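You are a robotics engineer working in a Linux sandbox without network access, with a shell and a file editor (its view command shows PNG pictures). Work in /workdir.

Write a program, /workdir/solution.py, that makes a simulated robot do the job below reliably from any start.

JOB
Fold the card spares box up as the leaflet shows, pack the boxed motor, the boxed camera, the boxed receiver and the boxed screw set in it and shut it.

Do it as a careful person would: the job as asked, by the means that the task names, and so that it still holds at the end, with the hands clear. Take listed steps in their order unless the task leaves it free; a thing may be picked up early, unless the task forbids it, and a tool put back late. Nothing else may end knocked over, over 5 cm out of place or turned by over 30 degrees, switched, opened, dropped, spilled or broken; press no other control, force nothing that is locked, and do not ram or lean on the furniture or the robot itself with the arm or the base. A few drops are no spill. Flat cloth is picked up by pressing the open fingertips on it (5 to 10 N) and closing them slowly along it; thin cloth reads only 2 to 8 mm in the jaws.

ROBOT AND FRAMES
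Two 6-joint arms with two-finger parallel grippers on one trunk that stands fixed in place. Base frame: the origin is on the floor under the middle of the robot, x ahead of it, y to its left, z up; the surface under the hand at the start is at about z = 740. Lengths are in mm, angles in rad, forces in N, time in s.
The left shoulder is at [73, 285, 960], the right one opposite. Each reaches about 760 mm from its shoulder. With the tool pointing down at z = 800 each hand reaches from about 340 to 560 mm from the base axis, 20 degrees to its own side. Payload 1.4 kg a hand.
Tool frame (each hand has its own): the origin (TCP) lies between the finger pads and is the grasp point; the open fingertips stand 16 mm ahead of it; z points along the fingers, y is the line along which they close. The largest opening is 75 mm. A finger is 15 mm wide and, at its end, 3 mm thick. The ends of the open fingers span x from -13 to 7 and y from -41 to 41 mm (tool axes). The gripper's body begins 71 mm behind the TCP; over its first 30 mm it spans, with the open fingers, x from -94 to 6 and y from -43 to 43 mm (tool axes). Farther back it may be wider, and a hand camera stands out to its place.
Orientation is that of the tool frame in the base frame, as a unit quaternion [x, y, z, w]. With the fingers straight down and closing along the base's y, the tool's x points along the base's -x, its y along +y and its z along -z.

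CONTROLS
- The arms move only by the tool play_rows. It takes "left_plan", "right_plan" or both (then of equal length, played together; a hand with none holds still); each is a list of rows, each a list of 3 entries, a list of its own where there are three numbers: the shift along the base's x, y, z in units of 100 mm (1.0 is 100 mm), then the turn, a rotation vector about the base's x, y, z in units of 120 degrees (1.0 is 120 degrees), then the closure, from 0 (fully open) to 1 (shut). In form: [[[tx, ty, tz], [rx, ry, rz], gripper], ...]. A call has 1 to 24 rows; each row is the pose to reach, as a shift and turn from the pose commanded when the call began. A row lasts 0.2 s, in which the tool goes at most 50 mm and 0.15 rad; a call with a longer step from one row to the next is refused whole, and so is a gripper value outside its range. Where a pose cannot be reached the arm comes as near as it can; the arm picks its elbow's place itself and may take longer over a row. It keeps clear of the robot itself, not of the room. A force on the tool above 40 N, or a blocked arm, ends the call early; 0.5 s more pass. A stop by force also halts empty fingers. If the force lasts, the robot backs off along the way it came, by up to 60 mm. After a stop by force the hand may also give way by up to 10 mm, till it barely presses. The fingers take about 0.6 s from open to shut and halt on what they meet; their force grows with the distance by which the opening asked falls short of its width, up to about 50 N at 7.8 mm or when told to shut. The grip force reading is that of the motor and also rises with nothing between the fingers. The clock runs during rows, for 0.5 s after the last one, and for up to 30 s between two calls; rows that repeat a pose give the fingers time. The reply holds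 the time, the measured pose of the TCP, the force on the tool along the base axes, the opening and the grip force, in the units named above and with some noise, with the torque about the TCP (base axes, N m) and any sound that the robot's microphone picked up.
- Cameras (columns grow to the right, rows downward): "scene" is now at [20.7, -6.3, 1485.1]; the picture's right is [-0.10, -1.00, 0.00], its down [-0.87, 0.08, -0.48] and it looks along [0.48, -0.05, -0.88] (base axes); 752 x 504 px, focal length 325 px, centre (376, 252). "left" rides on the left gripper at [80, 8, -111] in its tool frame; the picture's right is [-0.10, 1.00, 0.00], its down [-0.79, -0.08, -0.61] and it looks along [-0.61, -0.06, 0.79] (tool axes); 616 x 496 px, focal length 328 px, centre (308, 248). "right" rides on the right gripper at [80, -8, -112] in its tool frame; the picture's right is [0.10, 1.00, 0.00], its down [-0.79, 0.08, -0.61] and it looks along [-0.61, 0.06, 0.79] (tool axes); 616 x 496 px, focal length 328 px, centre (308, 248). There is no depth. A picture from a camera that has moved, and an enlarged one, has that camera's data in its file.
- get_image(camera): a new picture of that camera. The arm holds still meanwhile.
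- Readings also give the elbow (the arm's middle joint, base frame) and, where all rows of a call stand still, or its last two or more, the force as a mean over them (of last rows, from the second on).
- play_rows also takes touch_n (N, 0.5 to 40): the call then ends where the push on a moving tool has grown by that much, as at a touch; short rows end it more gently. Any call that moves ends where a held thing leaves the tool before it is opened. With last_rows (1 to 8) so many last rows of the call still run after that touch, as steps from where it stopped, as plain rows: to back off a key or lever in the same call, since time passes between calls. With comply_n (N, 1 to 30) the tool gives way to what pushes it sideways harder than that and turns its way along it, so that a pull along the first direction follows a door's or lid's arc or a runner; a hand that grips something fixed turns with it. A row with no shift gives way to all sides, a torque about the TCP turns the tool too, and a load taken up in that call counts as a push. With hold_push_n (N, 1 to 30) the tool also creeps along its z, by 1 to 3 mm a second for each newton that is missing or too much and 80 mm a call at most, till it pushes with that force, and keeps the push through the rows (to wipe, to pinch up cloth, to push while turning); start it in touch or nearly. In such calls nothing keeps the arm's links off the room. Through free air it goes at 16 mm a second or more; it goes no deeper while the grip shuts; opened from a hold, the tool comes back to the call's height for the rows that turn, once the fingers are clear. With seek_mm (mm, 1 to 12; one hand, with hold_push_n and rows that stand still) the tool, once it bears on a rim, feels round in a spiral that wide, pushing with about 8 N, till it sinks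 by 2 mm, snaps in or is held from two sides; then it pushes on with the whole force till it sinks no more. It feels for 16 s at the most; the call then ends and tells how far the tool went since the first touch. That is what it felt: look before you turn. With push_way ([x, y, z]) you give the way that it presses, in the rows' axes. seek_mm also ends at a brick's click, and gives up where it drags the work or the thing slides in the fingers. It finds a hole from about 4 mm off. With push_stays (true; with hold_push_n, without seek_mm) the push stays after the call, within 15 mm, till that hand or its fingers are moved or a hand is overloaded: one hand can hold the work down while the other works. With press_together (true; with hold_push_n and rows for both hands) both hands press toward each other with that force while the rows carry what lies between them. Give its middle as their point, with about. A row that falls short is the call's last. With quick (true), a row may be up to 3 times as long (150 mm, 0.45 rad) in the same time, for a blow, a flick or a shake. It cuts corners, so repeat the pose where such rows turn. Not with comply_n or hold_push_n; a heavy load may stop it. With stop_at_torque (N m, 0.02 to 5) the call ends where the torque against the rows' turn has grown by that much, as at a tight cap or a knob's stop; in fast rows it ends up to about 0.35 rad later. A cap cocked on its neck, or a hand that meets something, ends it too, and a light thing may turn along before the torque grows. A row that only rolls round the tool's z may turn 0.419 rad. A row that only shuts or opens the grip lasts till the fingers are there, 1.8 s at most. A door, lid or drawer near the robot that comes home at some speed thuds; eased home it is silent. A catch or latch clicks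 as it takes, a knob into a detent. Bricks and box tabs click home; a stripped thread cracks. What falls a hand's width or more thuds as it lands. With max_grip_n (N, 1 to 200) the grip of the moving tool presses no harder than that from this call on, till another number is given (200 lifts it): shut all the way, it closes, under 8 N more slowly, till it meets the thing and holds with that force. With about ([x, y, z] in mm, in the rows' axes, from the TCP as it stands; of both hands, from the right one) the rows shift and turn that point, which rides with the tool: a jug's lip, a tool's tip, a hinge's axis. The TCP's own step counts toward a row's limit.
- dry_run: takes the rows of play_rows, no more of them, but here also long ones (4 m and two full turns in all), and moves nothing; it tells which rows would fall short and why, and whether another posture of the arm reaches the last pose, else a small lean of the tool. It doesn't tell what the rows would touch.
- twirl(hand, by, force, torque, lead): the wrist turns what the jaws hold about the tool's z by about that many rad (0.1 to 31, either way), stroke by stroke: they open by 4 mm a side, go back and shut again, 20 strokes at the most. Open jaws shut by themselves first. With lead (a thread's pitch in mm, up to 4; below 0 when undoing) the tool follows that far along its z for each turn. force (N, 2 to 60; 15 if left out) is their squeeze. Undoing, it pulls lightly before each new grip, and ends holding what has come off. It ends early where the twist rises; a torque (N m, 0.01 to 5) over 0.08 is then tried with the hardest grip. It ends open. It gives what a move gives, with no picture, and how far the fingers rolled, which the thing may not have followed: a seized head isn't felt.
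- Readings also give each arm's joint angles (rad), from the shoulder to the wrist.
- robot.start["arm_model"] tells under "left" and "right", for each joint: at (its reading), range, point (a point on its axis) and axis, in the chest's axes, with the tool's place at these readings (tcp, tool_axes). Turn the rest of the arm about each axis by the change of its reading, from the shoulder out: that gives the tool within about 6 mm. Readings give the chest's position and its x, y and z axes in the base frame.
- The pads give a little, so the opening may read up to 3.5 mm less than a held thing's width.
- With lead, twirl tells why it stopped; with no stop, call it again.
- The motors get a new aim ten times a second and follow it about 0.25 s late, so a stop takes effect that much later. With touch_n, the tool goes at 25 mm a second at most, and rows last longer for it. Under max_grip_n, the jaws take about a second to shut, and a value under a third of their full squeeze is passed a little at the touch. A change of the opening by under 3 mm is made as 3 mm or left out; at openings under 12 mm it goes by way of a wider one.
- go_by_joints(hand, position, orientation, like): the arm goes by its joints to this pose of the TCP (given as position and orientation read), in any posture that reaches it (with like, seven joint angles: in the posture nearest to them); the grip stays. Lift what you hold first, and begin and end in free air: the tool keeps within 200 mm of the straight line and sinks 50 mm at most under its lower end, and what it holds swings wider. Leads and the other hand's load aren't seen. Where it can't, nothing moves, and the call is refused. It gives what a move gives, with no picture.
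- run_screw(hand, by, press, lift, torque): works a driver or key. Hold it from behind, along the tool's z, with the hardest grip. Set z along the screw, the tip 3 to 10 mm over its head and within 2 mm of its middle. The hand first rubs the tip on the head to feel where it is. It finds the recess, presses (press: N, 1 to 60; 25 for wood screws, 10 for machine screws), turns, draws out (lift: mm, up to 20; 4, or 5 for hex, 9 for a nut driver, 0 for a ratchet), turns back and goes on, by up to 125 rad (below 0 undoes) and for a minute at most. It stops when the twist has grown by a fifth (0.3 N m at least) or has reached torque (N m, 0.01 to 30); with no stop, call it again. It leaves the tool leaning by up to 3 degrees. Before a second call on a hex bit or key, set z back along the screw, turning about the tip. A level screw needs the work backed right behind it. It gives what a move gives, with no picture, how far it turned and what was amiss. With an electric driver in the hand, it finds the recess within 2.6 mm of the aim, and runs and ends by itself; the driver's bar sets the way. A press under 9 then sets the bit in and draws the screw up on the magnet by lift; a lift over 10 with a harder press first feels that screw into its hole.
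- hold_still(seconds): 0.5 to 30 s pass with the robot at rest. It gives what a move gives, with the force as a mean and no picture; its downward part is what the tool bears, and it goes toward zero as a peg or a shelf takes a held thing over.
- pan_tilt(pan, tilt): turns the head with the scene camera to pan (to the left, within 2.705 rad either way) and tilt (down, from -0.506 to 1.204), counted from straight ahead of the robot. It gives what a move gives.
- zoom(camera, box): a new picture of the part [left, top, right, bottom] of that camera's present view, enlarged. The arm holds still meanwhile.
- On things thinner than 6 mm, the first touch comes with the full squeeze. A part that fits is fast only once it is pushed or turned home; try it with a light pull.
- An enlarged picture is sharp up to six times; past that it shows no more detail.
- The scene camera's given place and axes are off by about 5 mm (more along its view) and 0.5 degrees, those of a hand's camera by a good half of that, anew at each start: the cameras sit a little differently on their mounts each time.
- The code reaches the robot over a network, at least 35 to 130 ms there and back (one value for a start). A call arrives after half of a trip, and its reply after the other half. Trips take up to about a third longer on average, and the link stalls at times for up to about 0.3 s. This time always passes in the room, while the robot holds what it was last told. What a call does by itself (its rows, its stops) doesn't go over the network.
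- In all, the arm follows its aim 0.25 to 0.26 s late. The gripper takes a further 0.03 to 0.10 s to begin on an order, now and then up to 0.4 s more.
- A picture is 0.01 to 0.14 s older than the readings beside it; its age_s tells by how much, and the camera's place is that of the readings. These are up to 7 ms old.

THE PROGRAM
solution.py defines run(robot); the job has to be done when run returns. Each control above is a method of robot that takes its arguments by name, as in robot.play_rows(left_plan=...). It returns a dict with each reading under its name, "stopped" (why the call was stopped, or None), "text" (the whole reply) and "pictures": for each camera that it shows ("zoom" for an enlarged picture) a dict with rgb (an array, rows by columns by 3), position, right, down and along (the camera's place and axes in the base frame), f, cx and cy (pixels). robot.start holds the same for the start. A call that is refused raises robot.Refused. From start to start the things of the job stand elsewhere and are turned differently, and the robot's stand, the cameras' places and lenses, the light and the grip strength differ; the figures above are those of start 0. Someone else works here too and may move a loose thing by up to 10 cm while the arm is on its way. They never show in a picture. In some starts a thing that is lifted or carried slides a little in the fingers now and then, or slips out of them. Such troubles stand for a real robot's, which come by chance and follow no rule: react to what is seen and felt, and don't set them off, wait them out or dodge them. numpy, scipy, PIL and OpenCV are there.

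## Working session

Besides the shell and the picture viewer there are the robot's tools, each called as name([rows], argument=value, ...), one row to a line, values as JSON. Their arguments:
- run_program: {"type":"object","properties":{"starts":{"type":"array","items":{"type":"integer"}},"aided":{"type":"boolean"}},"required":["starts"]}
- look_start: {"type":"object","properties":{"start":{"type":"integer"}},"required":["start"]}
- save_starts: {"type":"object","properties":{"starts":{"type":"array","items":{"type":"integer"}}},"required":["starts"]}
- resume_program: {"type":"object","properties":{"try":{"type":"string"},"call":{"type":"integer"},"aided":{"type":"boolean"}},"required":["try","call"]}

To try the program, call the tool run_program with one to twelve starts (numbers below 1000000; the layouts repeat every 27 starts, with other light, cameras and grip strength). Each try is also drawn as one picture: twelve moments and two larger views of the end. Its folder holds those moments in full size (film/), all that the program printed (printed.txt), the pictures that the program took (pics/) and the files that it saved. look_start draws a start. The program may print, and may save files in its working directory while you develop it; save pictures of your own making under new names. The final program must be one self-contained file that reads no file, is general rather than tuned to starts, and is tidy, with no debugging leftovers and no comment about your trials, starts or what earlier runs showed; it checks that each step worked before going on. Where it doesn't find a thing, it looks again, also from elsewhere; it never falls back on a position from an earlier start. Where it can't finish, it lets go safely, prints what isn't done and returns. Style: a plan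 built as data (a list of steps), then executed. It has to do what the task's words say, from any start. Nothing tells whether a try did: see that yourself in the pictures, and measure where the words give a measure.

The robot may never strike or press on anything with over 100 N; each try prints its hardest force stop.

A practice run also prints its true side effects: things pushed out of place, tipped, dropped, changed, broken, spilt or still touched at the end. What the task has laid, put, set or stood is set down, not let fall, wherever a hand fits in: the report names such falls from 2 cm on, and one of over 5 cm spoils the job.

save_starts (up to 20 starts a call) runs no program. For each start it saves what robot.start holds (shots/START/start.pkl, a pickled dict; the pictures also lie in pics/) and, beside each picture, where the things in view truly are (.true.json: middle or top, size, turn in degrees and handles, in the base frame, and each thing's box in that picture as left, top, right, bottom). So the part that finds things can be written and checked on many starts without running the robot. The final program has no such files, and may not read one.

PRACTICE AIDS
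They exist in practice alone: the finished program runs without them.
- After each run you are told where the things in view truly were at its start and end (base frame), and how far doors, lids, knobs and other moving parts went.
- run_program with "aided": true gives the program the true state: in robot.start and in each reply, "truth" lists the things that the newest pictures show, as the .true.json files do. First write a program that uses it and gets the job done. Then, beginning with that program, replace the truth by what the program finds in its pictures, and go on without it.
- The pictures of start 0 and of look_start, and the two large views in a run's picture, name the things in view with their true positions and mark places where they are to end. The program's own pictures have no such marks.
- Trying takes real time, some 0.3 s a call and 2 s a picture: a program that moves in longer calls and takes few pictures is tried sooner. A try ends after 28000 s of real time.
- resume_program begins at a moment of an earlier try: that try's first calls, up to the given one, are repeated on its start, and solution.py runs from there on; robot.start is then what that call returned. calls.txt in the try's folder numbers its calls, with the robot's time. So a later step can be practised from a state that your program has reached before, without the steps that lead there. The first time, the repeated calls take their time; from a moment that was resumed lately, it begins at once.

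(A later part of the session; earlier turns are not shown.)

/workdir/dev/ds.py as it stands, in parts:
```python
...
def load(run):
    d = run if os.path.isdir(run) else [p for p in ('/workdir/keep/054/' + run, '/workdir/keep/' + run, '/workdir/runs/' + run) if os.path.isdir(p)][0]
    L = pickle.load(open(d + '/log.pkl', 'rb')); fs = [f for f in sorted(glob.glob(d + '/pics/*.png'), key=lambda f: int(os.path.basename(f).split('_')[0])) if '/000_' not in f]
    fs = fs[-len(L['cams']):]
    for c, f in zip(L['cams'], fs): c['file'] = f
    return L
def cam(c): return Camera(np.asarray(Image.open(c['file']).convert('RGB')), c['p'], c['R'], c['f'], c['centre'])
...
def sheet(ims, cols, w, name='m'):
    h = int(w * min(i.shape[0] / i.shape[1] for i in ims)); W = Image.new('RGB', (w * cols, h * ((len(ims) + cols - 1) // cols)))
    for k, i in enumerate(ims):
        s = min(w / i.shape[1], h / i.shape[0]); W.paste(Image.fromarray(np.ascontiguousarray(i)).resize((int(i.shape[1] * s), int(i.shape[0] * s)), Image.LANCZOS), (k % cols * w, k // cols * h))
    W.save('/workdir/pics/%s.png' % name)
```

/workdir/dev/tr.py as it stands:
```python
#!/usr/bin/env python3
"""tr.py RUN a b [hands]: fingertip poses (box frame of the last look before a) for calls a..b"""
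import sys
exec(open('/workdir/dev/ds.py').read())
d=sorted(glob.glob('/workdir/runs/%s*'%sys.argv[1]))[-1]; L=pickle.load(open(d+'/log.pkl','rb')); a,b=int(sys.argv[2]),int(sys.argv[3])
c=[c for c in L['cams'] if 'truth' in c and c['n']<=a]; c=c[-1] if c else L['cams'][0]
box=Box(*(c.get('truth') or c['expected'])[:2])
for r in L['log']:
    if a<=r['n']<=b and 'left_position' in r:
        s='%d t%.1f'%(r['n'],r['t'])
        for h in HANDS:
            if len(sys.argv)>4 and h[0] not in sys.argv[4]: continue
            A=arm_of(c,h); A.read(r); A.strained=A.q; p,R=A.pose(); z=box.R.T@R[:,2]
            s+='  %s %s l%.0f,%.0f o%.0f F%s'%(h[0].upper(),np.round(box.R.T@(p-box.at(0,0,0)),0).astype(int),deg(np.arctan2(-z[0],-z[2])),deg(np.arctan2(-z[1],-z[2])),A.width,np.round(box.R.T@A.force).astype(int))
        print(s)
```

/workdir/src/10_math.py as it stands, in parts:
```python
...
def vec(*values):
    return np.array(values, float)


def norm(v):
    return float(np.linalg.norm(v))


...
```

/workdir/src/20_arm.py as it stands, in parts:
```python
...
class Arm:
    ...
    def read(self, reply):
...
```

```bash
cd /workdir && sed -n '10,34p' runs/058_start7/out.txt | cut -c1-220; python3 - <<'E'
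exec(open('dev/ds.py').read())
L=load('keep/058/058_start7')
ims=[]
for c in L['cams']:
    if c['kind']=='scene' and c['tag']!='peek' and (90<=c['n']<=232 or c['n']>600) and c['tag'] in('look','right back ear','left back ear','end','held'):
        ims.append(cam(c).rgb); print(c['n'],c['tag'],end='; ')
sheet(ims[:12],4,480)
E
```

```text
64   edges | box 412,129,742 -105 0   | L [-63 154   1] l1,-6 o0.0 F[2 9 5] R [ -59 -132    2] l-1,2 o0.0 F[ 0 -5 -1]
66   there | box 399,145,743 -99 1   | L [-94 159   1] l1,-4 o0.0 F[ 2  4 -1] R [ -59 -126    5] l0,3 o0.0 F[-2 -9  0]
75 LOOK | box 399,145,742 -99 0   | 
MARK fold the left side up 0 call 75
94   laid | box 397,141,744 -99 1  B=5 F=1 L=51 R=19 | L [ 18 101  22] l-33,37 o2.2 F[ 3  2 -1]
109 LOOK | box 391,194,741 -90 0  B=3 lbe=-10 lfe=-9 L=85 R=19 | 
MARK fold the right side up 0 call 109
131 LOOK | box 388,131,741 -97 0  B=3 lbe=-10 lfe=-9 L=85 rfe=-12 | 
MARK fold the left front ear in 0 call 131
141   left front ear | box 388,131,741 -97 0  B=3 lbe=-10 lfe=142 L=77 rbe=-12 rfe=-12 R=84 | L [-44  71  29] l-23,-14 o0.0 F[-2  0  1] R [ 27 -41   4] l-1,-24 o0.0 F[ 0 -1 19]
151 LOOK | box 389,131,741 -97 0  B=3 lbe=-10 lfe=74 L=77 rfe=-12 | 
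MARK fold the right front ear in 0 call 151
162   right front ear | box 389,131,741 -97 0  B=3 lbe=-10 lfe=74 L=77 rbe=-12 rfe=156 R=87 | L [24 40  3] l0,24 o0.0 F[ 0  1 19] R [-53 -70  28] l5,-24 o0.0 F[-4 -3  1]
172 LOOK | box 388,131,741 -97 0  B=3 lbe=-10 lfe=74 L=77 rfe=82 | 
MARK fold the left back ear in 0 call 172
182   left back ear | box 391,134,742 -96 0  lbe=160 lfe=74 L=77 rbe=-12 rlw=1 R=87 | L [39 77 21] l4,24 o0.0 F[ 4  0 -1] R [101 -27   5] l-6,-30 o0.0 F[-3 -5 16]
192 LOOK | box 390,133,742 -97 0  B=3 lbe=84 lfe=74 L=76 rfe=82 | 
MARK fold the right back ear in 0 call 192
202   right back ear | box 389,133,741 -98 0  lbe=84 L=76 rbe=-10 rfe=82 rlw=1 R=65 | L [104  21   3] l1,24 o0.0 F[ 1  2 19] R [ 78 -43  58] l-3,-31 o0.0 F[-1 -1  2]
  # 205 stopped in row 17 (right hand): the arm was blocked; the commanded pose is now the measured one
FAILED fold the right back ear in stopped in row 17 (right hand): the arm was blocked; the commanded pose is now the measured one
215 LOOK | box 374,113,742 -103 0  B=3 lbe=84 lfe=74 L=76 rfe=82 | 
MARK set the box back in place 0 call 215
231 LOOK | box 389,122,741 -98 0  B=3 lbe=84 lfe=74 L=76 rfe=82 | 
MARK raise the front wall 0 call 231
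104 look; 125 look; 145 look; 166 look; 182 left back ear; 186 look; 202 right back ear; 209 look; 225 look; 612 held; 625 held; 639 held; 659 look; 672 look; 677 end; 
```

View /workdir/pics/m.png

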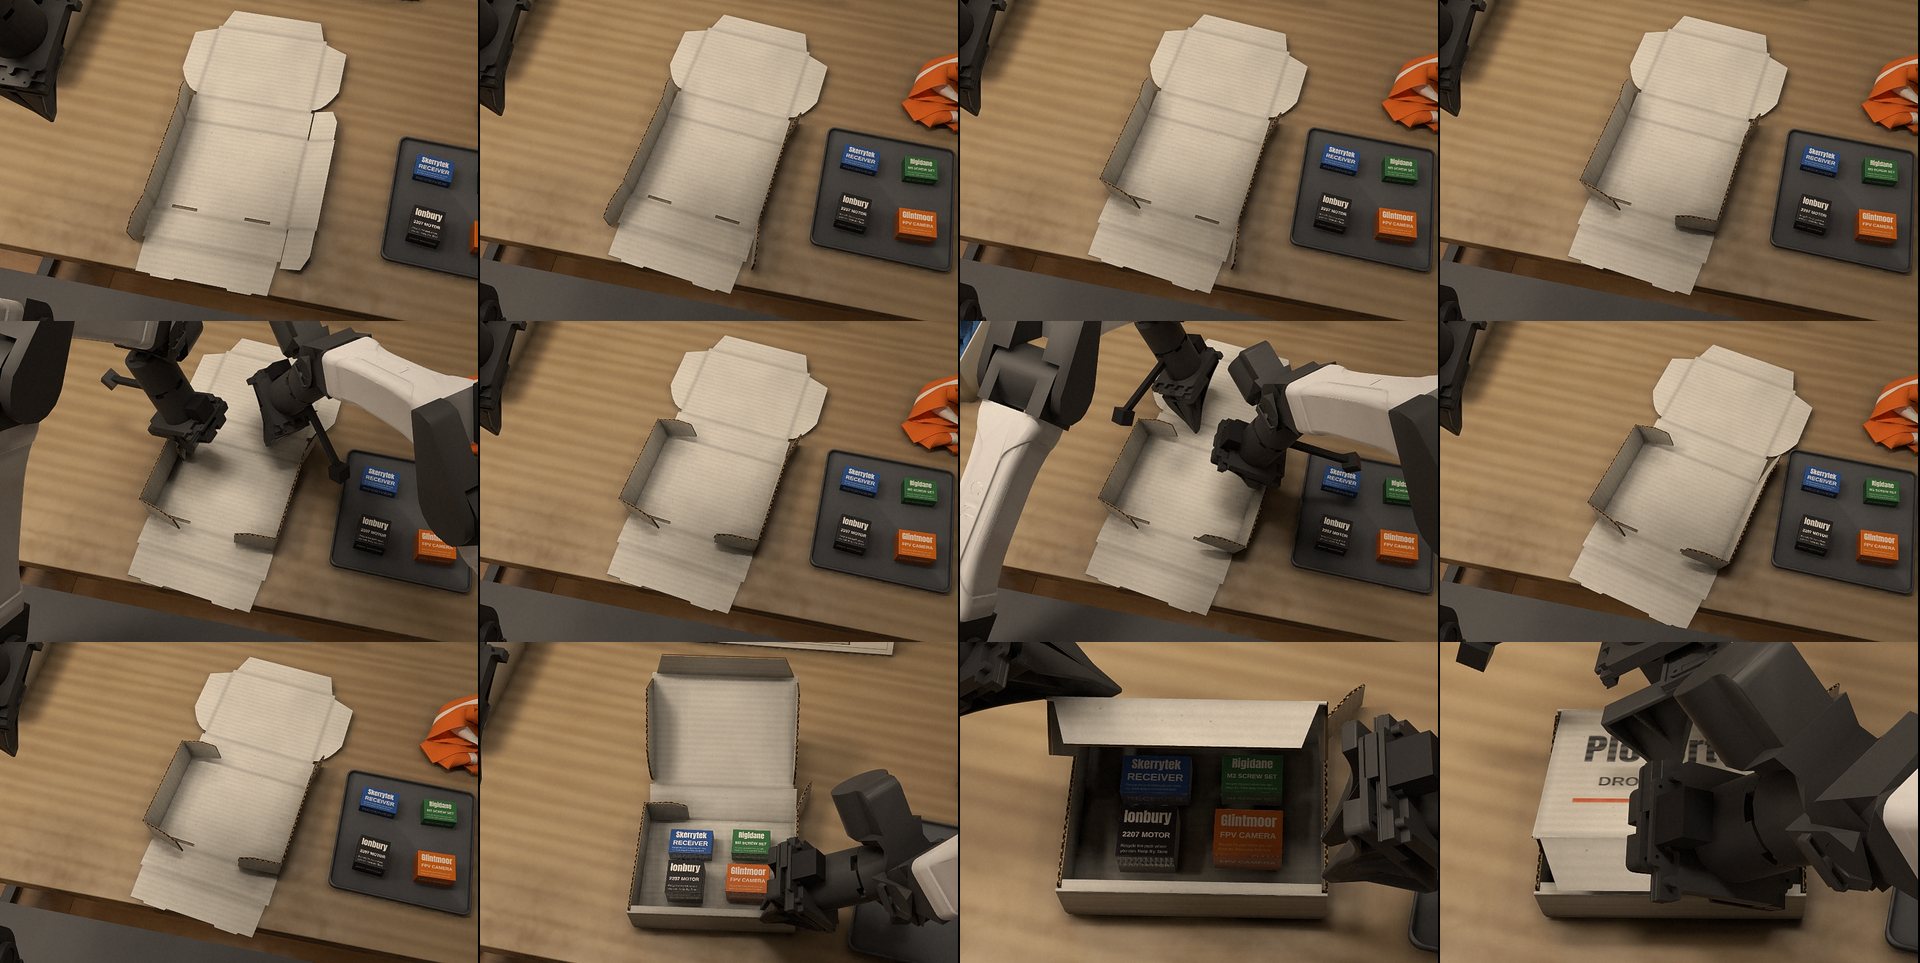

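```bash
cd /workdir; python3 - <<'E'
exec(open('dev/ds.py').read())
for r in (35,7,29,14):
    L=load('keep/058/058_start%d'%r); last={}
    print('==',r)
    for c in L['cams']:
        for k,t in c['T'].items():
            if (k=='order tray' or k.startswith('boxed')) and t['n']==c['n']:
                p=vec(*t['centre'][:2],t['yaw'])
                if k in last and norm(p-last[k][1])>3 and (k=='order tray' or norm(p-last[k][1])<60): print(last[k][0],'->',c['n'],c['step'][:28],k,np.round(last[k][1]),np.round(p-last[k][1]))
                last[k]=(c['n'],p)
E
python3 dev/tr.py 058_start35 494 524 r
```

```text
== 35
580 -> 587 shut the lid 0 boxed motor [ 351.  200. -106.] [16.  0. 25.]
580 -> 587 shut the lid 0 boxed camera [ 328.  130. -106.] [48. -3. 25.]
580 -> 587 shut the lid 0 boxed receiver [ 401.  187. -106.] [16. 22. 25.]
580 -> 587 shut the lid 0 boxed screw set [ 381.  114. -106.] [50. 20. 25.]
598 -> 601 shut the lid 0 boxed receiver [416. 210. -80.] [-3.  0.  1.]
639 -> 646 shut the lid 1 boxed motor [362. 199. -79.] [ 9.  1. -2.]
639 -> 646 shut the lid 1 boxed camera [374. 126. -79.] [ 7.  1. -2.]
639 -> 646 shut the lid 1 boxed receiver [412. 210. -78.] [ 9. -1. -2.]
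639 -> 646 shut the lid 1 boxed screw set [428. 135. -79.] [ 7. -1. -2.]
649 -> 655 shut the lid 1 boxed motor [371. 200. -81.] [-4.  0.  1.]
649 -> 655 shut the lid 1 boxed camera [381. 127. -81.] [-3.  1.  1.]
649 -> 655 shut the lid 1 boxed receiver [421. 209. -80.] [-4.  2.  1.]
649 -> 655 shut the lid 1 boxed screw set [435. 134. -81.] [-9.  1. -5.]
655 -> 658 shut the lid 1 boxed motor [367. 200. -80.] [-3. -2.  0.]
655 -> 658 shut the lid 1 boxed camera [378. 128. -80.] [-3. -3.  0.]
655 -> 658 shut the lid 1 boxed receiver [417. 211. -79.] [-2. -3.  0.]
655 -> 658 shut the lid 1 boxed screw set [426. 135. -86.] [-2. -3.  0.]
665 -> 670 leant boxed camera [374. 125. -80.] [ 39. -23. -15.]
665 -> 670 leant boxed screw set [423. 133. -86.] [ 40. -36. -15.]
688 -> 692 low boxed motor [419. 175. -94.] [ 8. -1. -1.]
688 -> 692 low boxed camera [413. 102. -95.] [ 5. -1. -1.]
688 -> 692 low boxed receiver [474. 172. -94.] [6. 0. 0.]
688 -> 692 low boxed screw set [ 463.   97. -101.] [ 6. -1.  0.]
695 -> 702 shut the lid 2 boxed camera [418. 101. -96.] [-45.  26.  14.]
705 -> 712 shut the lid 2 boxed motor [363. 200. -82.] [-4.  1.  2.]
705 -> 712 shut the lid 2 boxed camera [373. 127. -82.] [-3.  1.  2.]
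705 -> 712 shut the lid 2 boxed receiver [415. 210. -80.] [-4.  2.  1.]
705 -> 712 shut the lid 2 boxed screw set [424. 134. -88.] [-3.  2.  2.]
722 -> 727 leant boxed camera [370. 127. -80.] [  2. -51. -29.]
737 -> 739 low boxed motor [ 398.  144. -110.] [-8. -6.  1.]
737 -> 739 low boxed camera [ 372.   76. -109.] [-7. -6.  1.]
737 -> 739 low boxed receiver [ 449.  128. -108.] [-9. -4.  1.]
737 -> 739 low boxed screw set [ 420.   58. -115.] [-7. -6.  1.]
739 -> 741 low boxed motor [ 390.  138. -109.] [-17.  13.   6.]
739 -> 741 low boxed camera [ 365.   70. -108.] [-10.  10.   6.]
739 -> 741 low boxed receiver [ 440.  124. -107.] [-15.  18.   6.]
739 -> 741 low boxed screw set [ 413.   52. -114.] [-8. 16.  6.]
741 -> 743 low boxed motor [ 373.  151. -103.] [10. 11. -1.]
741 -> 743 low boxed camera [ 355.   80. -102.] [ 8. 11. -2.]
741 -> 743 low boxed receiver [ 425.  142. -101.] [10.  9. -2.]
741 -> 743 low boxed screw set [ 405.   68. -108.] [ 8. 10. -2.]
743 -> 745 low boxed motor [ 383.  162. -104.] [-6.  6.  2.]
743 -> 745 low boxed camera [ 363.   91. -104.] [-2.  6.  3.]
743 -> 745 low boxed receiver [ 435.  151. -103.] [-6.  9.  3.]
743 -> 745 low boxed screw set [ 413.   78. -110.] [-3.  8.  2.]
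745 -> 749 low boxed receiver [ 429.  160. -100.] [ 5. -4. -6.]
591 -> 749 low order tray [393. -92. -92.] [ -9. -22.  -7.]
== 7
48 -> 50 lay the blank straight 0 boxed motor [351. -80. -91.] [-1. -9. -4.]
48 -> 50 lay the blank straight 0 boxed camera [ 355. -170.  -84.] [-7. -9. -3.]
48 -> 50 lay the blank straight 0 boxed receiver [443. -78. -91.] [ -1. -15.  -4.]
48 -> 50 lay the blank straight 0 boxed screw set [ 447. -168.  -84.] [ -6. -15.  -3.]
48 -> 50 lay the blank straight 0 order tray [ 399. -124.  -88.] [ -4. -13.  -3.]
605 -> 612 shut the lid 0 boxed motor [ 330.  170. -103.] [13.  1. 22.]
605 -> 612 shut the lid 0 boxed camera [ 314.   95. -104.] [42.  0. 22.]
605 -> 612 shut the lid 0 boxed receiver [ 382.  156. -103.] [15. 22. 22.]
605 -> 612 shut the lid 0 boxed screw set [ 366.   82. -104.] [44. 20. 22.]
== 29
561 -> 568 shut the lid 0 boxed motor [ 348.  139. -105.] [ 8.  1. 16.]
561 -> 568 shut the lid 0 boxed camera [ 327.   66. -105.] [30. -1. 16.]
561 -> 568 shut the lid 0 boxed receiver [ 401.  127. -105.] [10. 16. 17.]
561 -> 568 shut the lid 0 boxed screw set [ 380.   52. -106.] [32. 14. 17.]
572 -> 578 shut the lid 0 boxed motor [356. 140. -89.] [-3.  1.  2.]
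572 -> 578 shut the lid 0 boxed receiver [411. 143. -88.] [-4.  3.  1.]
578 -> 581 shut the lid 0 boxed motor [353. 141. -87.] [-4. -1.  1.]
578 -> 581 shut the lid 0 boxed camera [356.  66. -88.] [-2. -2.  2.]
578 -> 581 shut the lid 0 boxed receiver [407. 146. -87.] [-3.  0.  1.]
== 14
561 -> 568 shut the lid 0 boxed motor [ 324.  148. -106.] [15.  7. 19.]
561 -> 568 shut the lid 0 boxed camera [ 304.   78. -106.] [39.  3. 19.]
561 -> 568 shut the lid 0 boxed receiver [ 380.  133. -106.] [17. 25. 19.]
561 -> 568 shut the lid 0 boxed screw set [ 358.   60. -106.] [41. 22. 19.]
500 t894.0  R [  86 -499  244] l-11,-4 o0 F[-3  1 -1]
501 t897.8  R [ 137 -180   90] l5,-28 o58 F[-4 -4  0]
502 t899.7  R [ 137 -179   52] l5,-28 o58 F[0 0 2]
503 t901.3  R [ 135 -181   12] l6,-27 o58 F[1 0 1]
504 t905.1  R [ 136 -179   12] l5,-28 o33 F[1 0 4]
505 t909.7  R [34 42 73] l-0,-28 o33 F[-3 -8 -1]
506 t912.3  R [32 37 12] l-0,-28 o33 F[0 1 1]
507 t913.8  R [32 38 12] l-0,-28 o46 F[ 0 -1  2]
508 t915.7  R [35 37 71] l-0,-27 o46 F[ 1  2 -2]
509 t919.5  R [  86 -497  242] l-11,-3 o0 F[-3  1 -3]
517 t920.9  R [  87 -498  244] l-11,-4 o0 F[-2  0 -2]
518 t925.3  R [ 163 -265   91] l9,-27 o58 F[-4 -2  0]
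519 t927.3  R [ 157 -266   54] l9,-27 o58 F[1 0 2]
520 t928.9  R [ 156 -268   11] l10,-27 o58 F[0 0 2]
521 t934.2  R [ 157 -267   10] l10,-27 o0 F[-1  0  0]
522 t937.0  R [ 166 -280   98] l9,-27 o0 F[ 0  0 -2]
523 t941.4  R [  86 -500  247] l-12,-3 o0 F[ 0 -1 -2]
```

```bash
cd /workdir && python3 - <<'E'
exec(open('dev/ds.py').read())
ims=[np.asarray(Image.open('shots/%d/pics/000_scene.png'%i).convert('RGB'))[60:400,130:640] for i in range(27) if os.path.exists('shots/%d/pics/000_scene.png'%i)]
print(len(ims)); sheet(ims,6,320)
E
ls shots/0/pics; ls keep/055 keep/054 keep/057 keep/058; ls runs
```

```text
27
000_left.json
000_left.png
000_left.true.json
000_right.json
000_right.png
000_right.true.json
000_scene.json
000_scene.png
000_scene.true.json
keep/054:
054_start0
054_start10
054_start2
054_start20
054_start21
054_start23

keep/055:
055_start0
055_start10
055_start2
055_start20
055_start21
055_start23

keep/057:
057_start35
057_start48
057_start50

keep/058:
058_start14
058_start27
058_start29
058_start35
058_start36
058_start7
003_start0
004_start0
005_start1
005_start14
005_start25
006_start1
007_start1
008_start1
009_start1
010_start1
011_start1
012_start1
013_start1
014_start1
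015_start1
016_start1
017_start1
018_start1
019_start1
020_start1
021_start1
022_start1
023_start1
024_start1
025_start1
026_start1
027_start1
028_start1
029_start1
030_start1
031_start1
032_start1
033_start1
034_start1
035_start1
036_start1
037_start1
038_start1
039_start1
040_start1
041_start1
042_start1
043_start1
044_start1
045_start1
046_start1
047_start1
048_start1
049_start1
050_start1
051_start1
052_start1
053_start1
054_start0
054_start10
054_start2
054_start20
054_start21
054_start23
055_start0
055_start10
055_start2
055_start20
055_start21
055_start23
056_start10
057_start27
057_start29
057_start35
057_start36
057_start45
057_start47
057_start48
057_start50
058_start14
058_start27
058_start29
058_start35
058_start36
058_start7
```

View /workdir/pics/m.png

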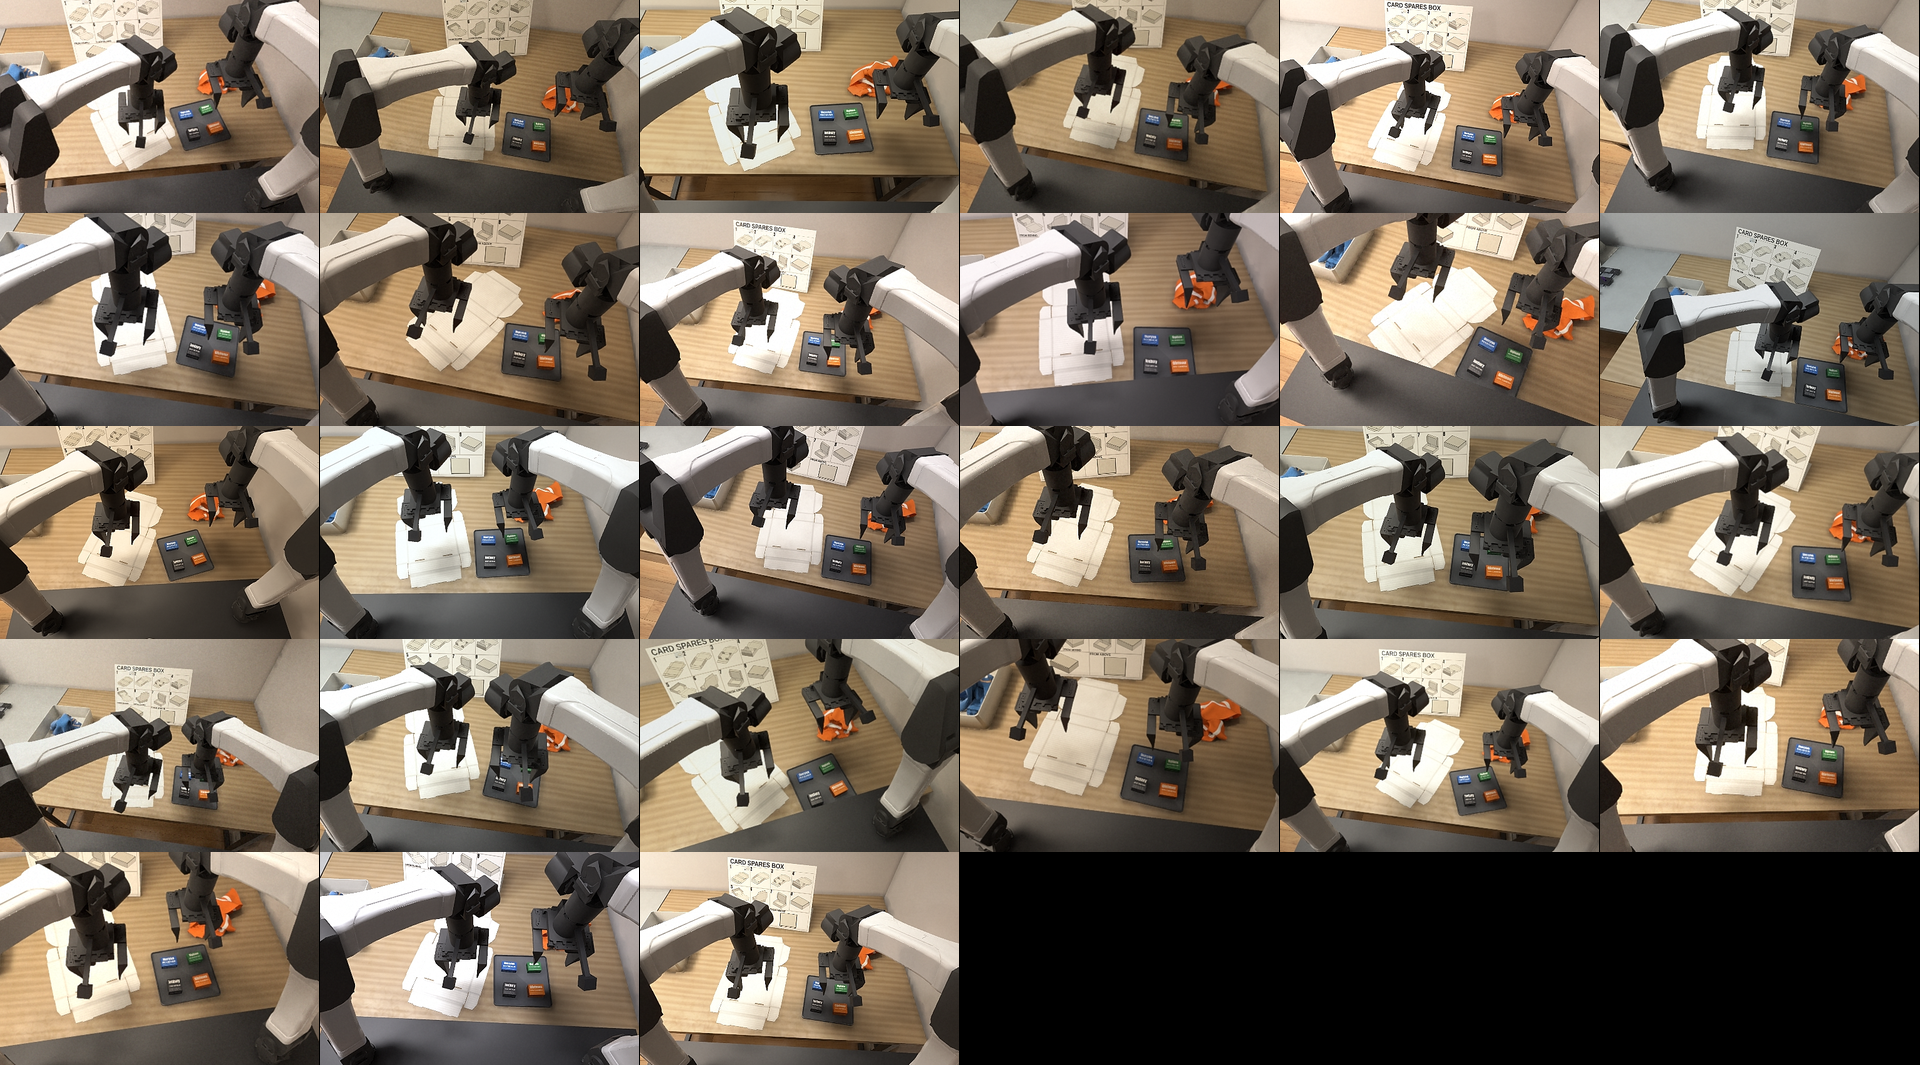

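```bash
cd /workdir && python3 - <<'E'
exec(open('dev/ds.py').read())
import collections
for d in sorted(glob.glob('keep/05[4578]/*'))+['keep/056/056_start10']:
    L=load(d); cs=[c for c in L['cams'] if 'truth' in c]
    if not cs: print(d,'none'); continue
    k=cam(cs[0]); print(d,len(cs),len([c for c in L['cams'] if c['kind']=='scene' and c['tag']!='peek']),'f %.0f'%k.f,k.rgb.shape,'p99',np.percentile(k.rgb.reshape(-1,3),97,axis=0),'med',np.median(k.rgb.reshape(-1,3),axis=0), cs[-1]['step'])
L=load('keep/058/058_start29'); cs=[c for c in L['cams'] if 'truth' in c]
print([(c['n'],c['step'][:22],c['tag']) for c in cs])
sheet([cam(cs[i]).rgb for i in (3,7,8,10,13,14,15,17,19,21,24,27,28,29,30,31) if i<len(cs)],4,500)
E
```

```text
keep/054/054_start0 none
keep/054/054_start10 none
keep/054/054_start2 none
keep/054/054_start20 none
keep/054/054_start21 none
keep/054/054_start23 none
keep/055/055_start0 13 40 f 901 (504, 752, 3) p99 [252. 240. 226.] med [192. 157. 118.] raise the front wall 2
keep/055/055_start10 37 126 f 886 (504, 752, 3) p99 [255. 253. 240.] med [205. 167. 125.] low
keep/055/055_start2 22 58 f 954 (504, 752, 3) p99 [233. 230. 210.] med [176. 148. 106.] fold the right wing in 2
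keep/055/055_start20 4 7 f 887 (504, 752, 3) p99 [231. 228. 207.] med [177. 150. 108.] lay the blank straight 2
keep/055/055_start21 9 18 f 892 (504, 752, 3) p99 [206. 190. 167.] med [154. 126.  89.] fold the right front ear in 2
keep/055/055_start23 35 110 f 965 (504, 752, 3) p99 [254. 240. 217.] med [197. 162. 117.] shut the lid 2
keep/057/057_start35 9 15 f 952 (504, 752, 3) p99 [192. 184. 169.] med [139. 117.  87.] fold the left back ear in 2
keep/057/057_start48 10 16 f 909 (504, 752, 3) p99 [240. 229. 204.] med [169. 141. 102.] fold the left back ear in 2
keep/057/057_start50 33 106 f 932 (504, 752, 3) p99 [202. 191. 170.] med [150. 123.  87.] press the front wall home 0
keep/058/058_start14 30 92 f 922 (504, 752, 3) p99 [223. 215. 206.] med [165. 142. 110.] press the front wall home 0
keep/058/058_start27 13 51 f 926 (504, 752, 3) p99 [224. 219. 212.] med [165. 145. 115.] roll the inner wall over 2
keep/058/058_start29 31 94 f 967 (504, 752, 3) p99 [234. 230. 222.] med [169. 148. 115.] press the front wall home 0
keep/058/058_start35 39 131 f 952 (504, 752, 3) p99 [192. 184. 169.] med [139. 117.  87.] press the front wall home 0
keep/058/058_start36 15 39 f 848 (504, 752, 3) p99 [200. 181. 165.] med [149. 117.  85.] firm the left back ear 2
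keep/058/058_start7 33 99 f 1001 (504, 752, 3) p99 [212. 194. 169.] med [158. 126.  88.] press the front wall home 0
keep/056/056_start10 3 17 f 931 (504, 752, 3) p99 [253. 241. 224.] med [194. 163. 127.] low
[(38, '', 'look'), (54, 'lay the blank straight', 'look'), (88, 'fold the left side up ', 'look'), (109, 'fold the right side up', 'look'), (128, 'fold the left front ea', 'look'), (148, 'fold the right front e', 'look'), (167, 'fold the left back ear', 'look'), (186, 'fold the right back ea', 'look'), (221, 'raise the front wall 0', 'look'), (235, 'set the sides upright ', 'look'), (267, 'roll the inner wall ov', 'look'), (286, 'firm the left back ear', 'look'), (305, 'firm the right back ea', 'look'), (317, 'raise the back wall an', 'held'), (338, 'raise the back wall an', 'look'), (350, 'fold the tuck in 0', 'held'), (374, 'fold the tuck in 0', 'look'), (385, 'fold the right wing in', 'held'), (412, 'fold the right wing in', 'look'), (423, 'fold the left wing in ', 'held'), (450, 'fold the left wing in ', 'look'), (462, 'stand the lid up again', 'held'), (484, 'stand the lid up again', 'look'), (501, 'pack the boxed receive', 'look'), (519, 'pack the boxed screw s', 'look'), (537, 'pack the boxed motor 0', 'look'), (555, 'pack the boxed camera ', 'look'), (568, 'shut the lid 0', 'held'), (581, 'shut the lid 0', 'held'), (615, 'low', 'look'), (628, 'press the front wall h', 'look')]
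```

View /workdir/pics/m.png

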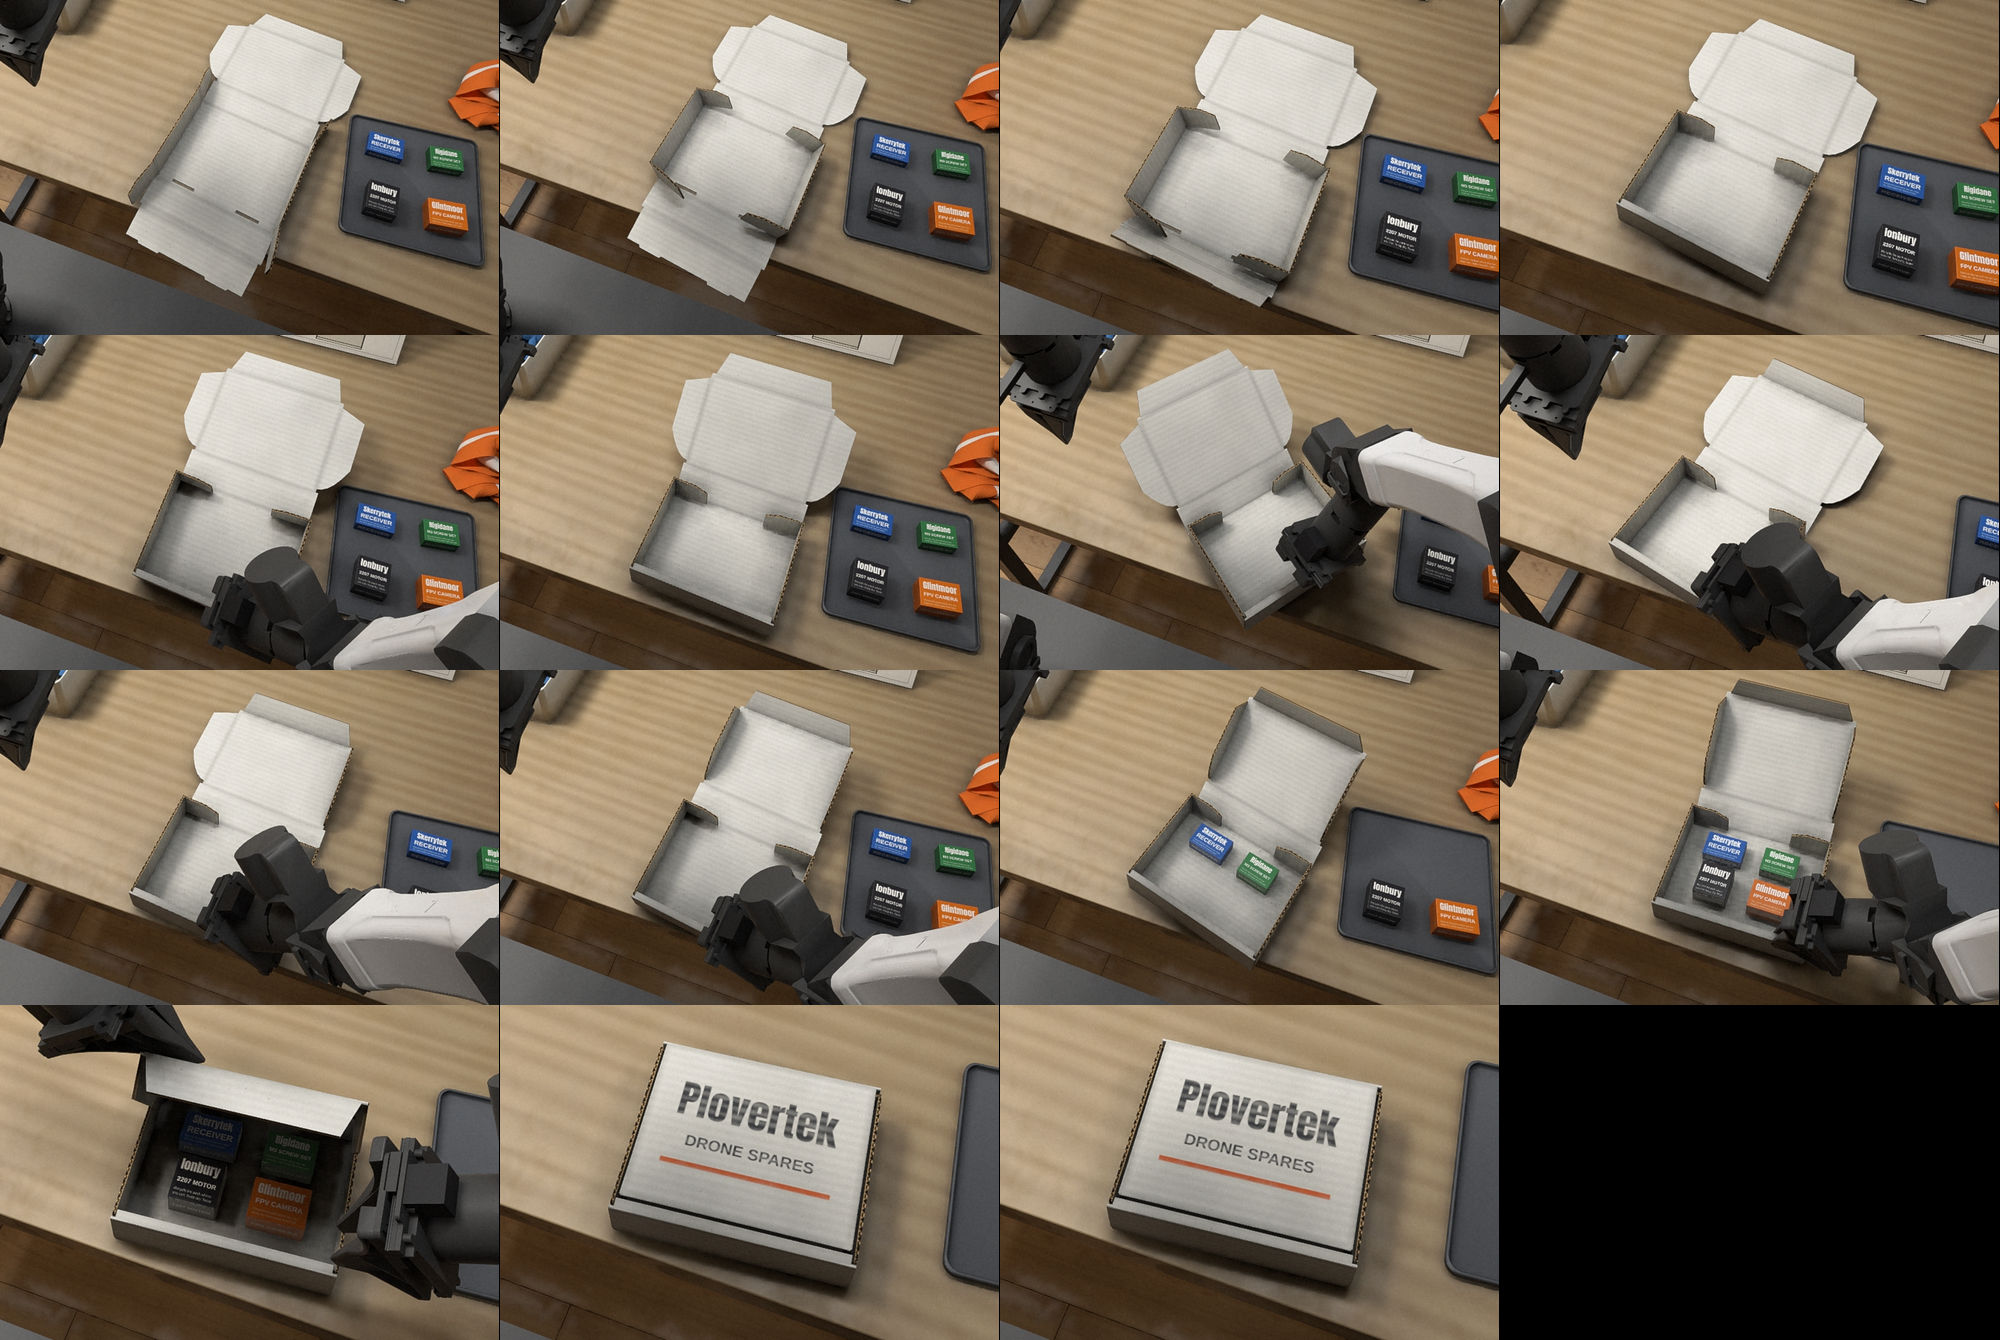

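```bash
cd /workdir && python3 - <<'E'
exec(open('dev/ds.py').read())
ims=[]
for d,i in (('keep/058/058_start29',8),('keep/055/055_start10',24),('keep/058/058_start35',10)):
    L=load(d); cs=[c for c in L['cams'] if 'truth' in c]; k=cam(cs[i]); rgb=k.rgb
    l=np.log(cv2.GaussianBlur(rgb.astype(np.float32),(0,0),0.6)+8)
    c=l[...,2]-l[...,0]; b=l[...,2]-np.percentile(l[...,2],97)
    g=lambda a,lo,hi: np.repeat((np.clip((a-lo)/(hi-lo),0,1)*255).astype(np.uint8)[...,None],3,2)
    sl=np.s_[10:480,130:620]
    ims+=[rgb[sl],g(c,-0.5,0.05)[sl],g(b,-1.6,0)[sl]]
sheet(ims,3,640)
E
```

```text
(no output)
```

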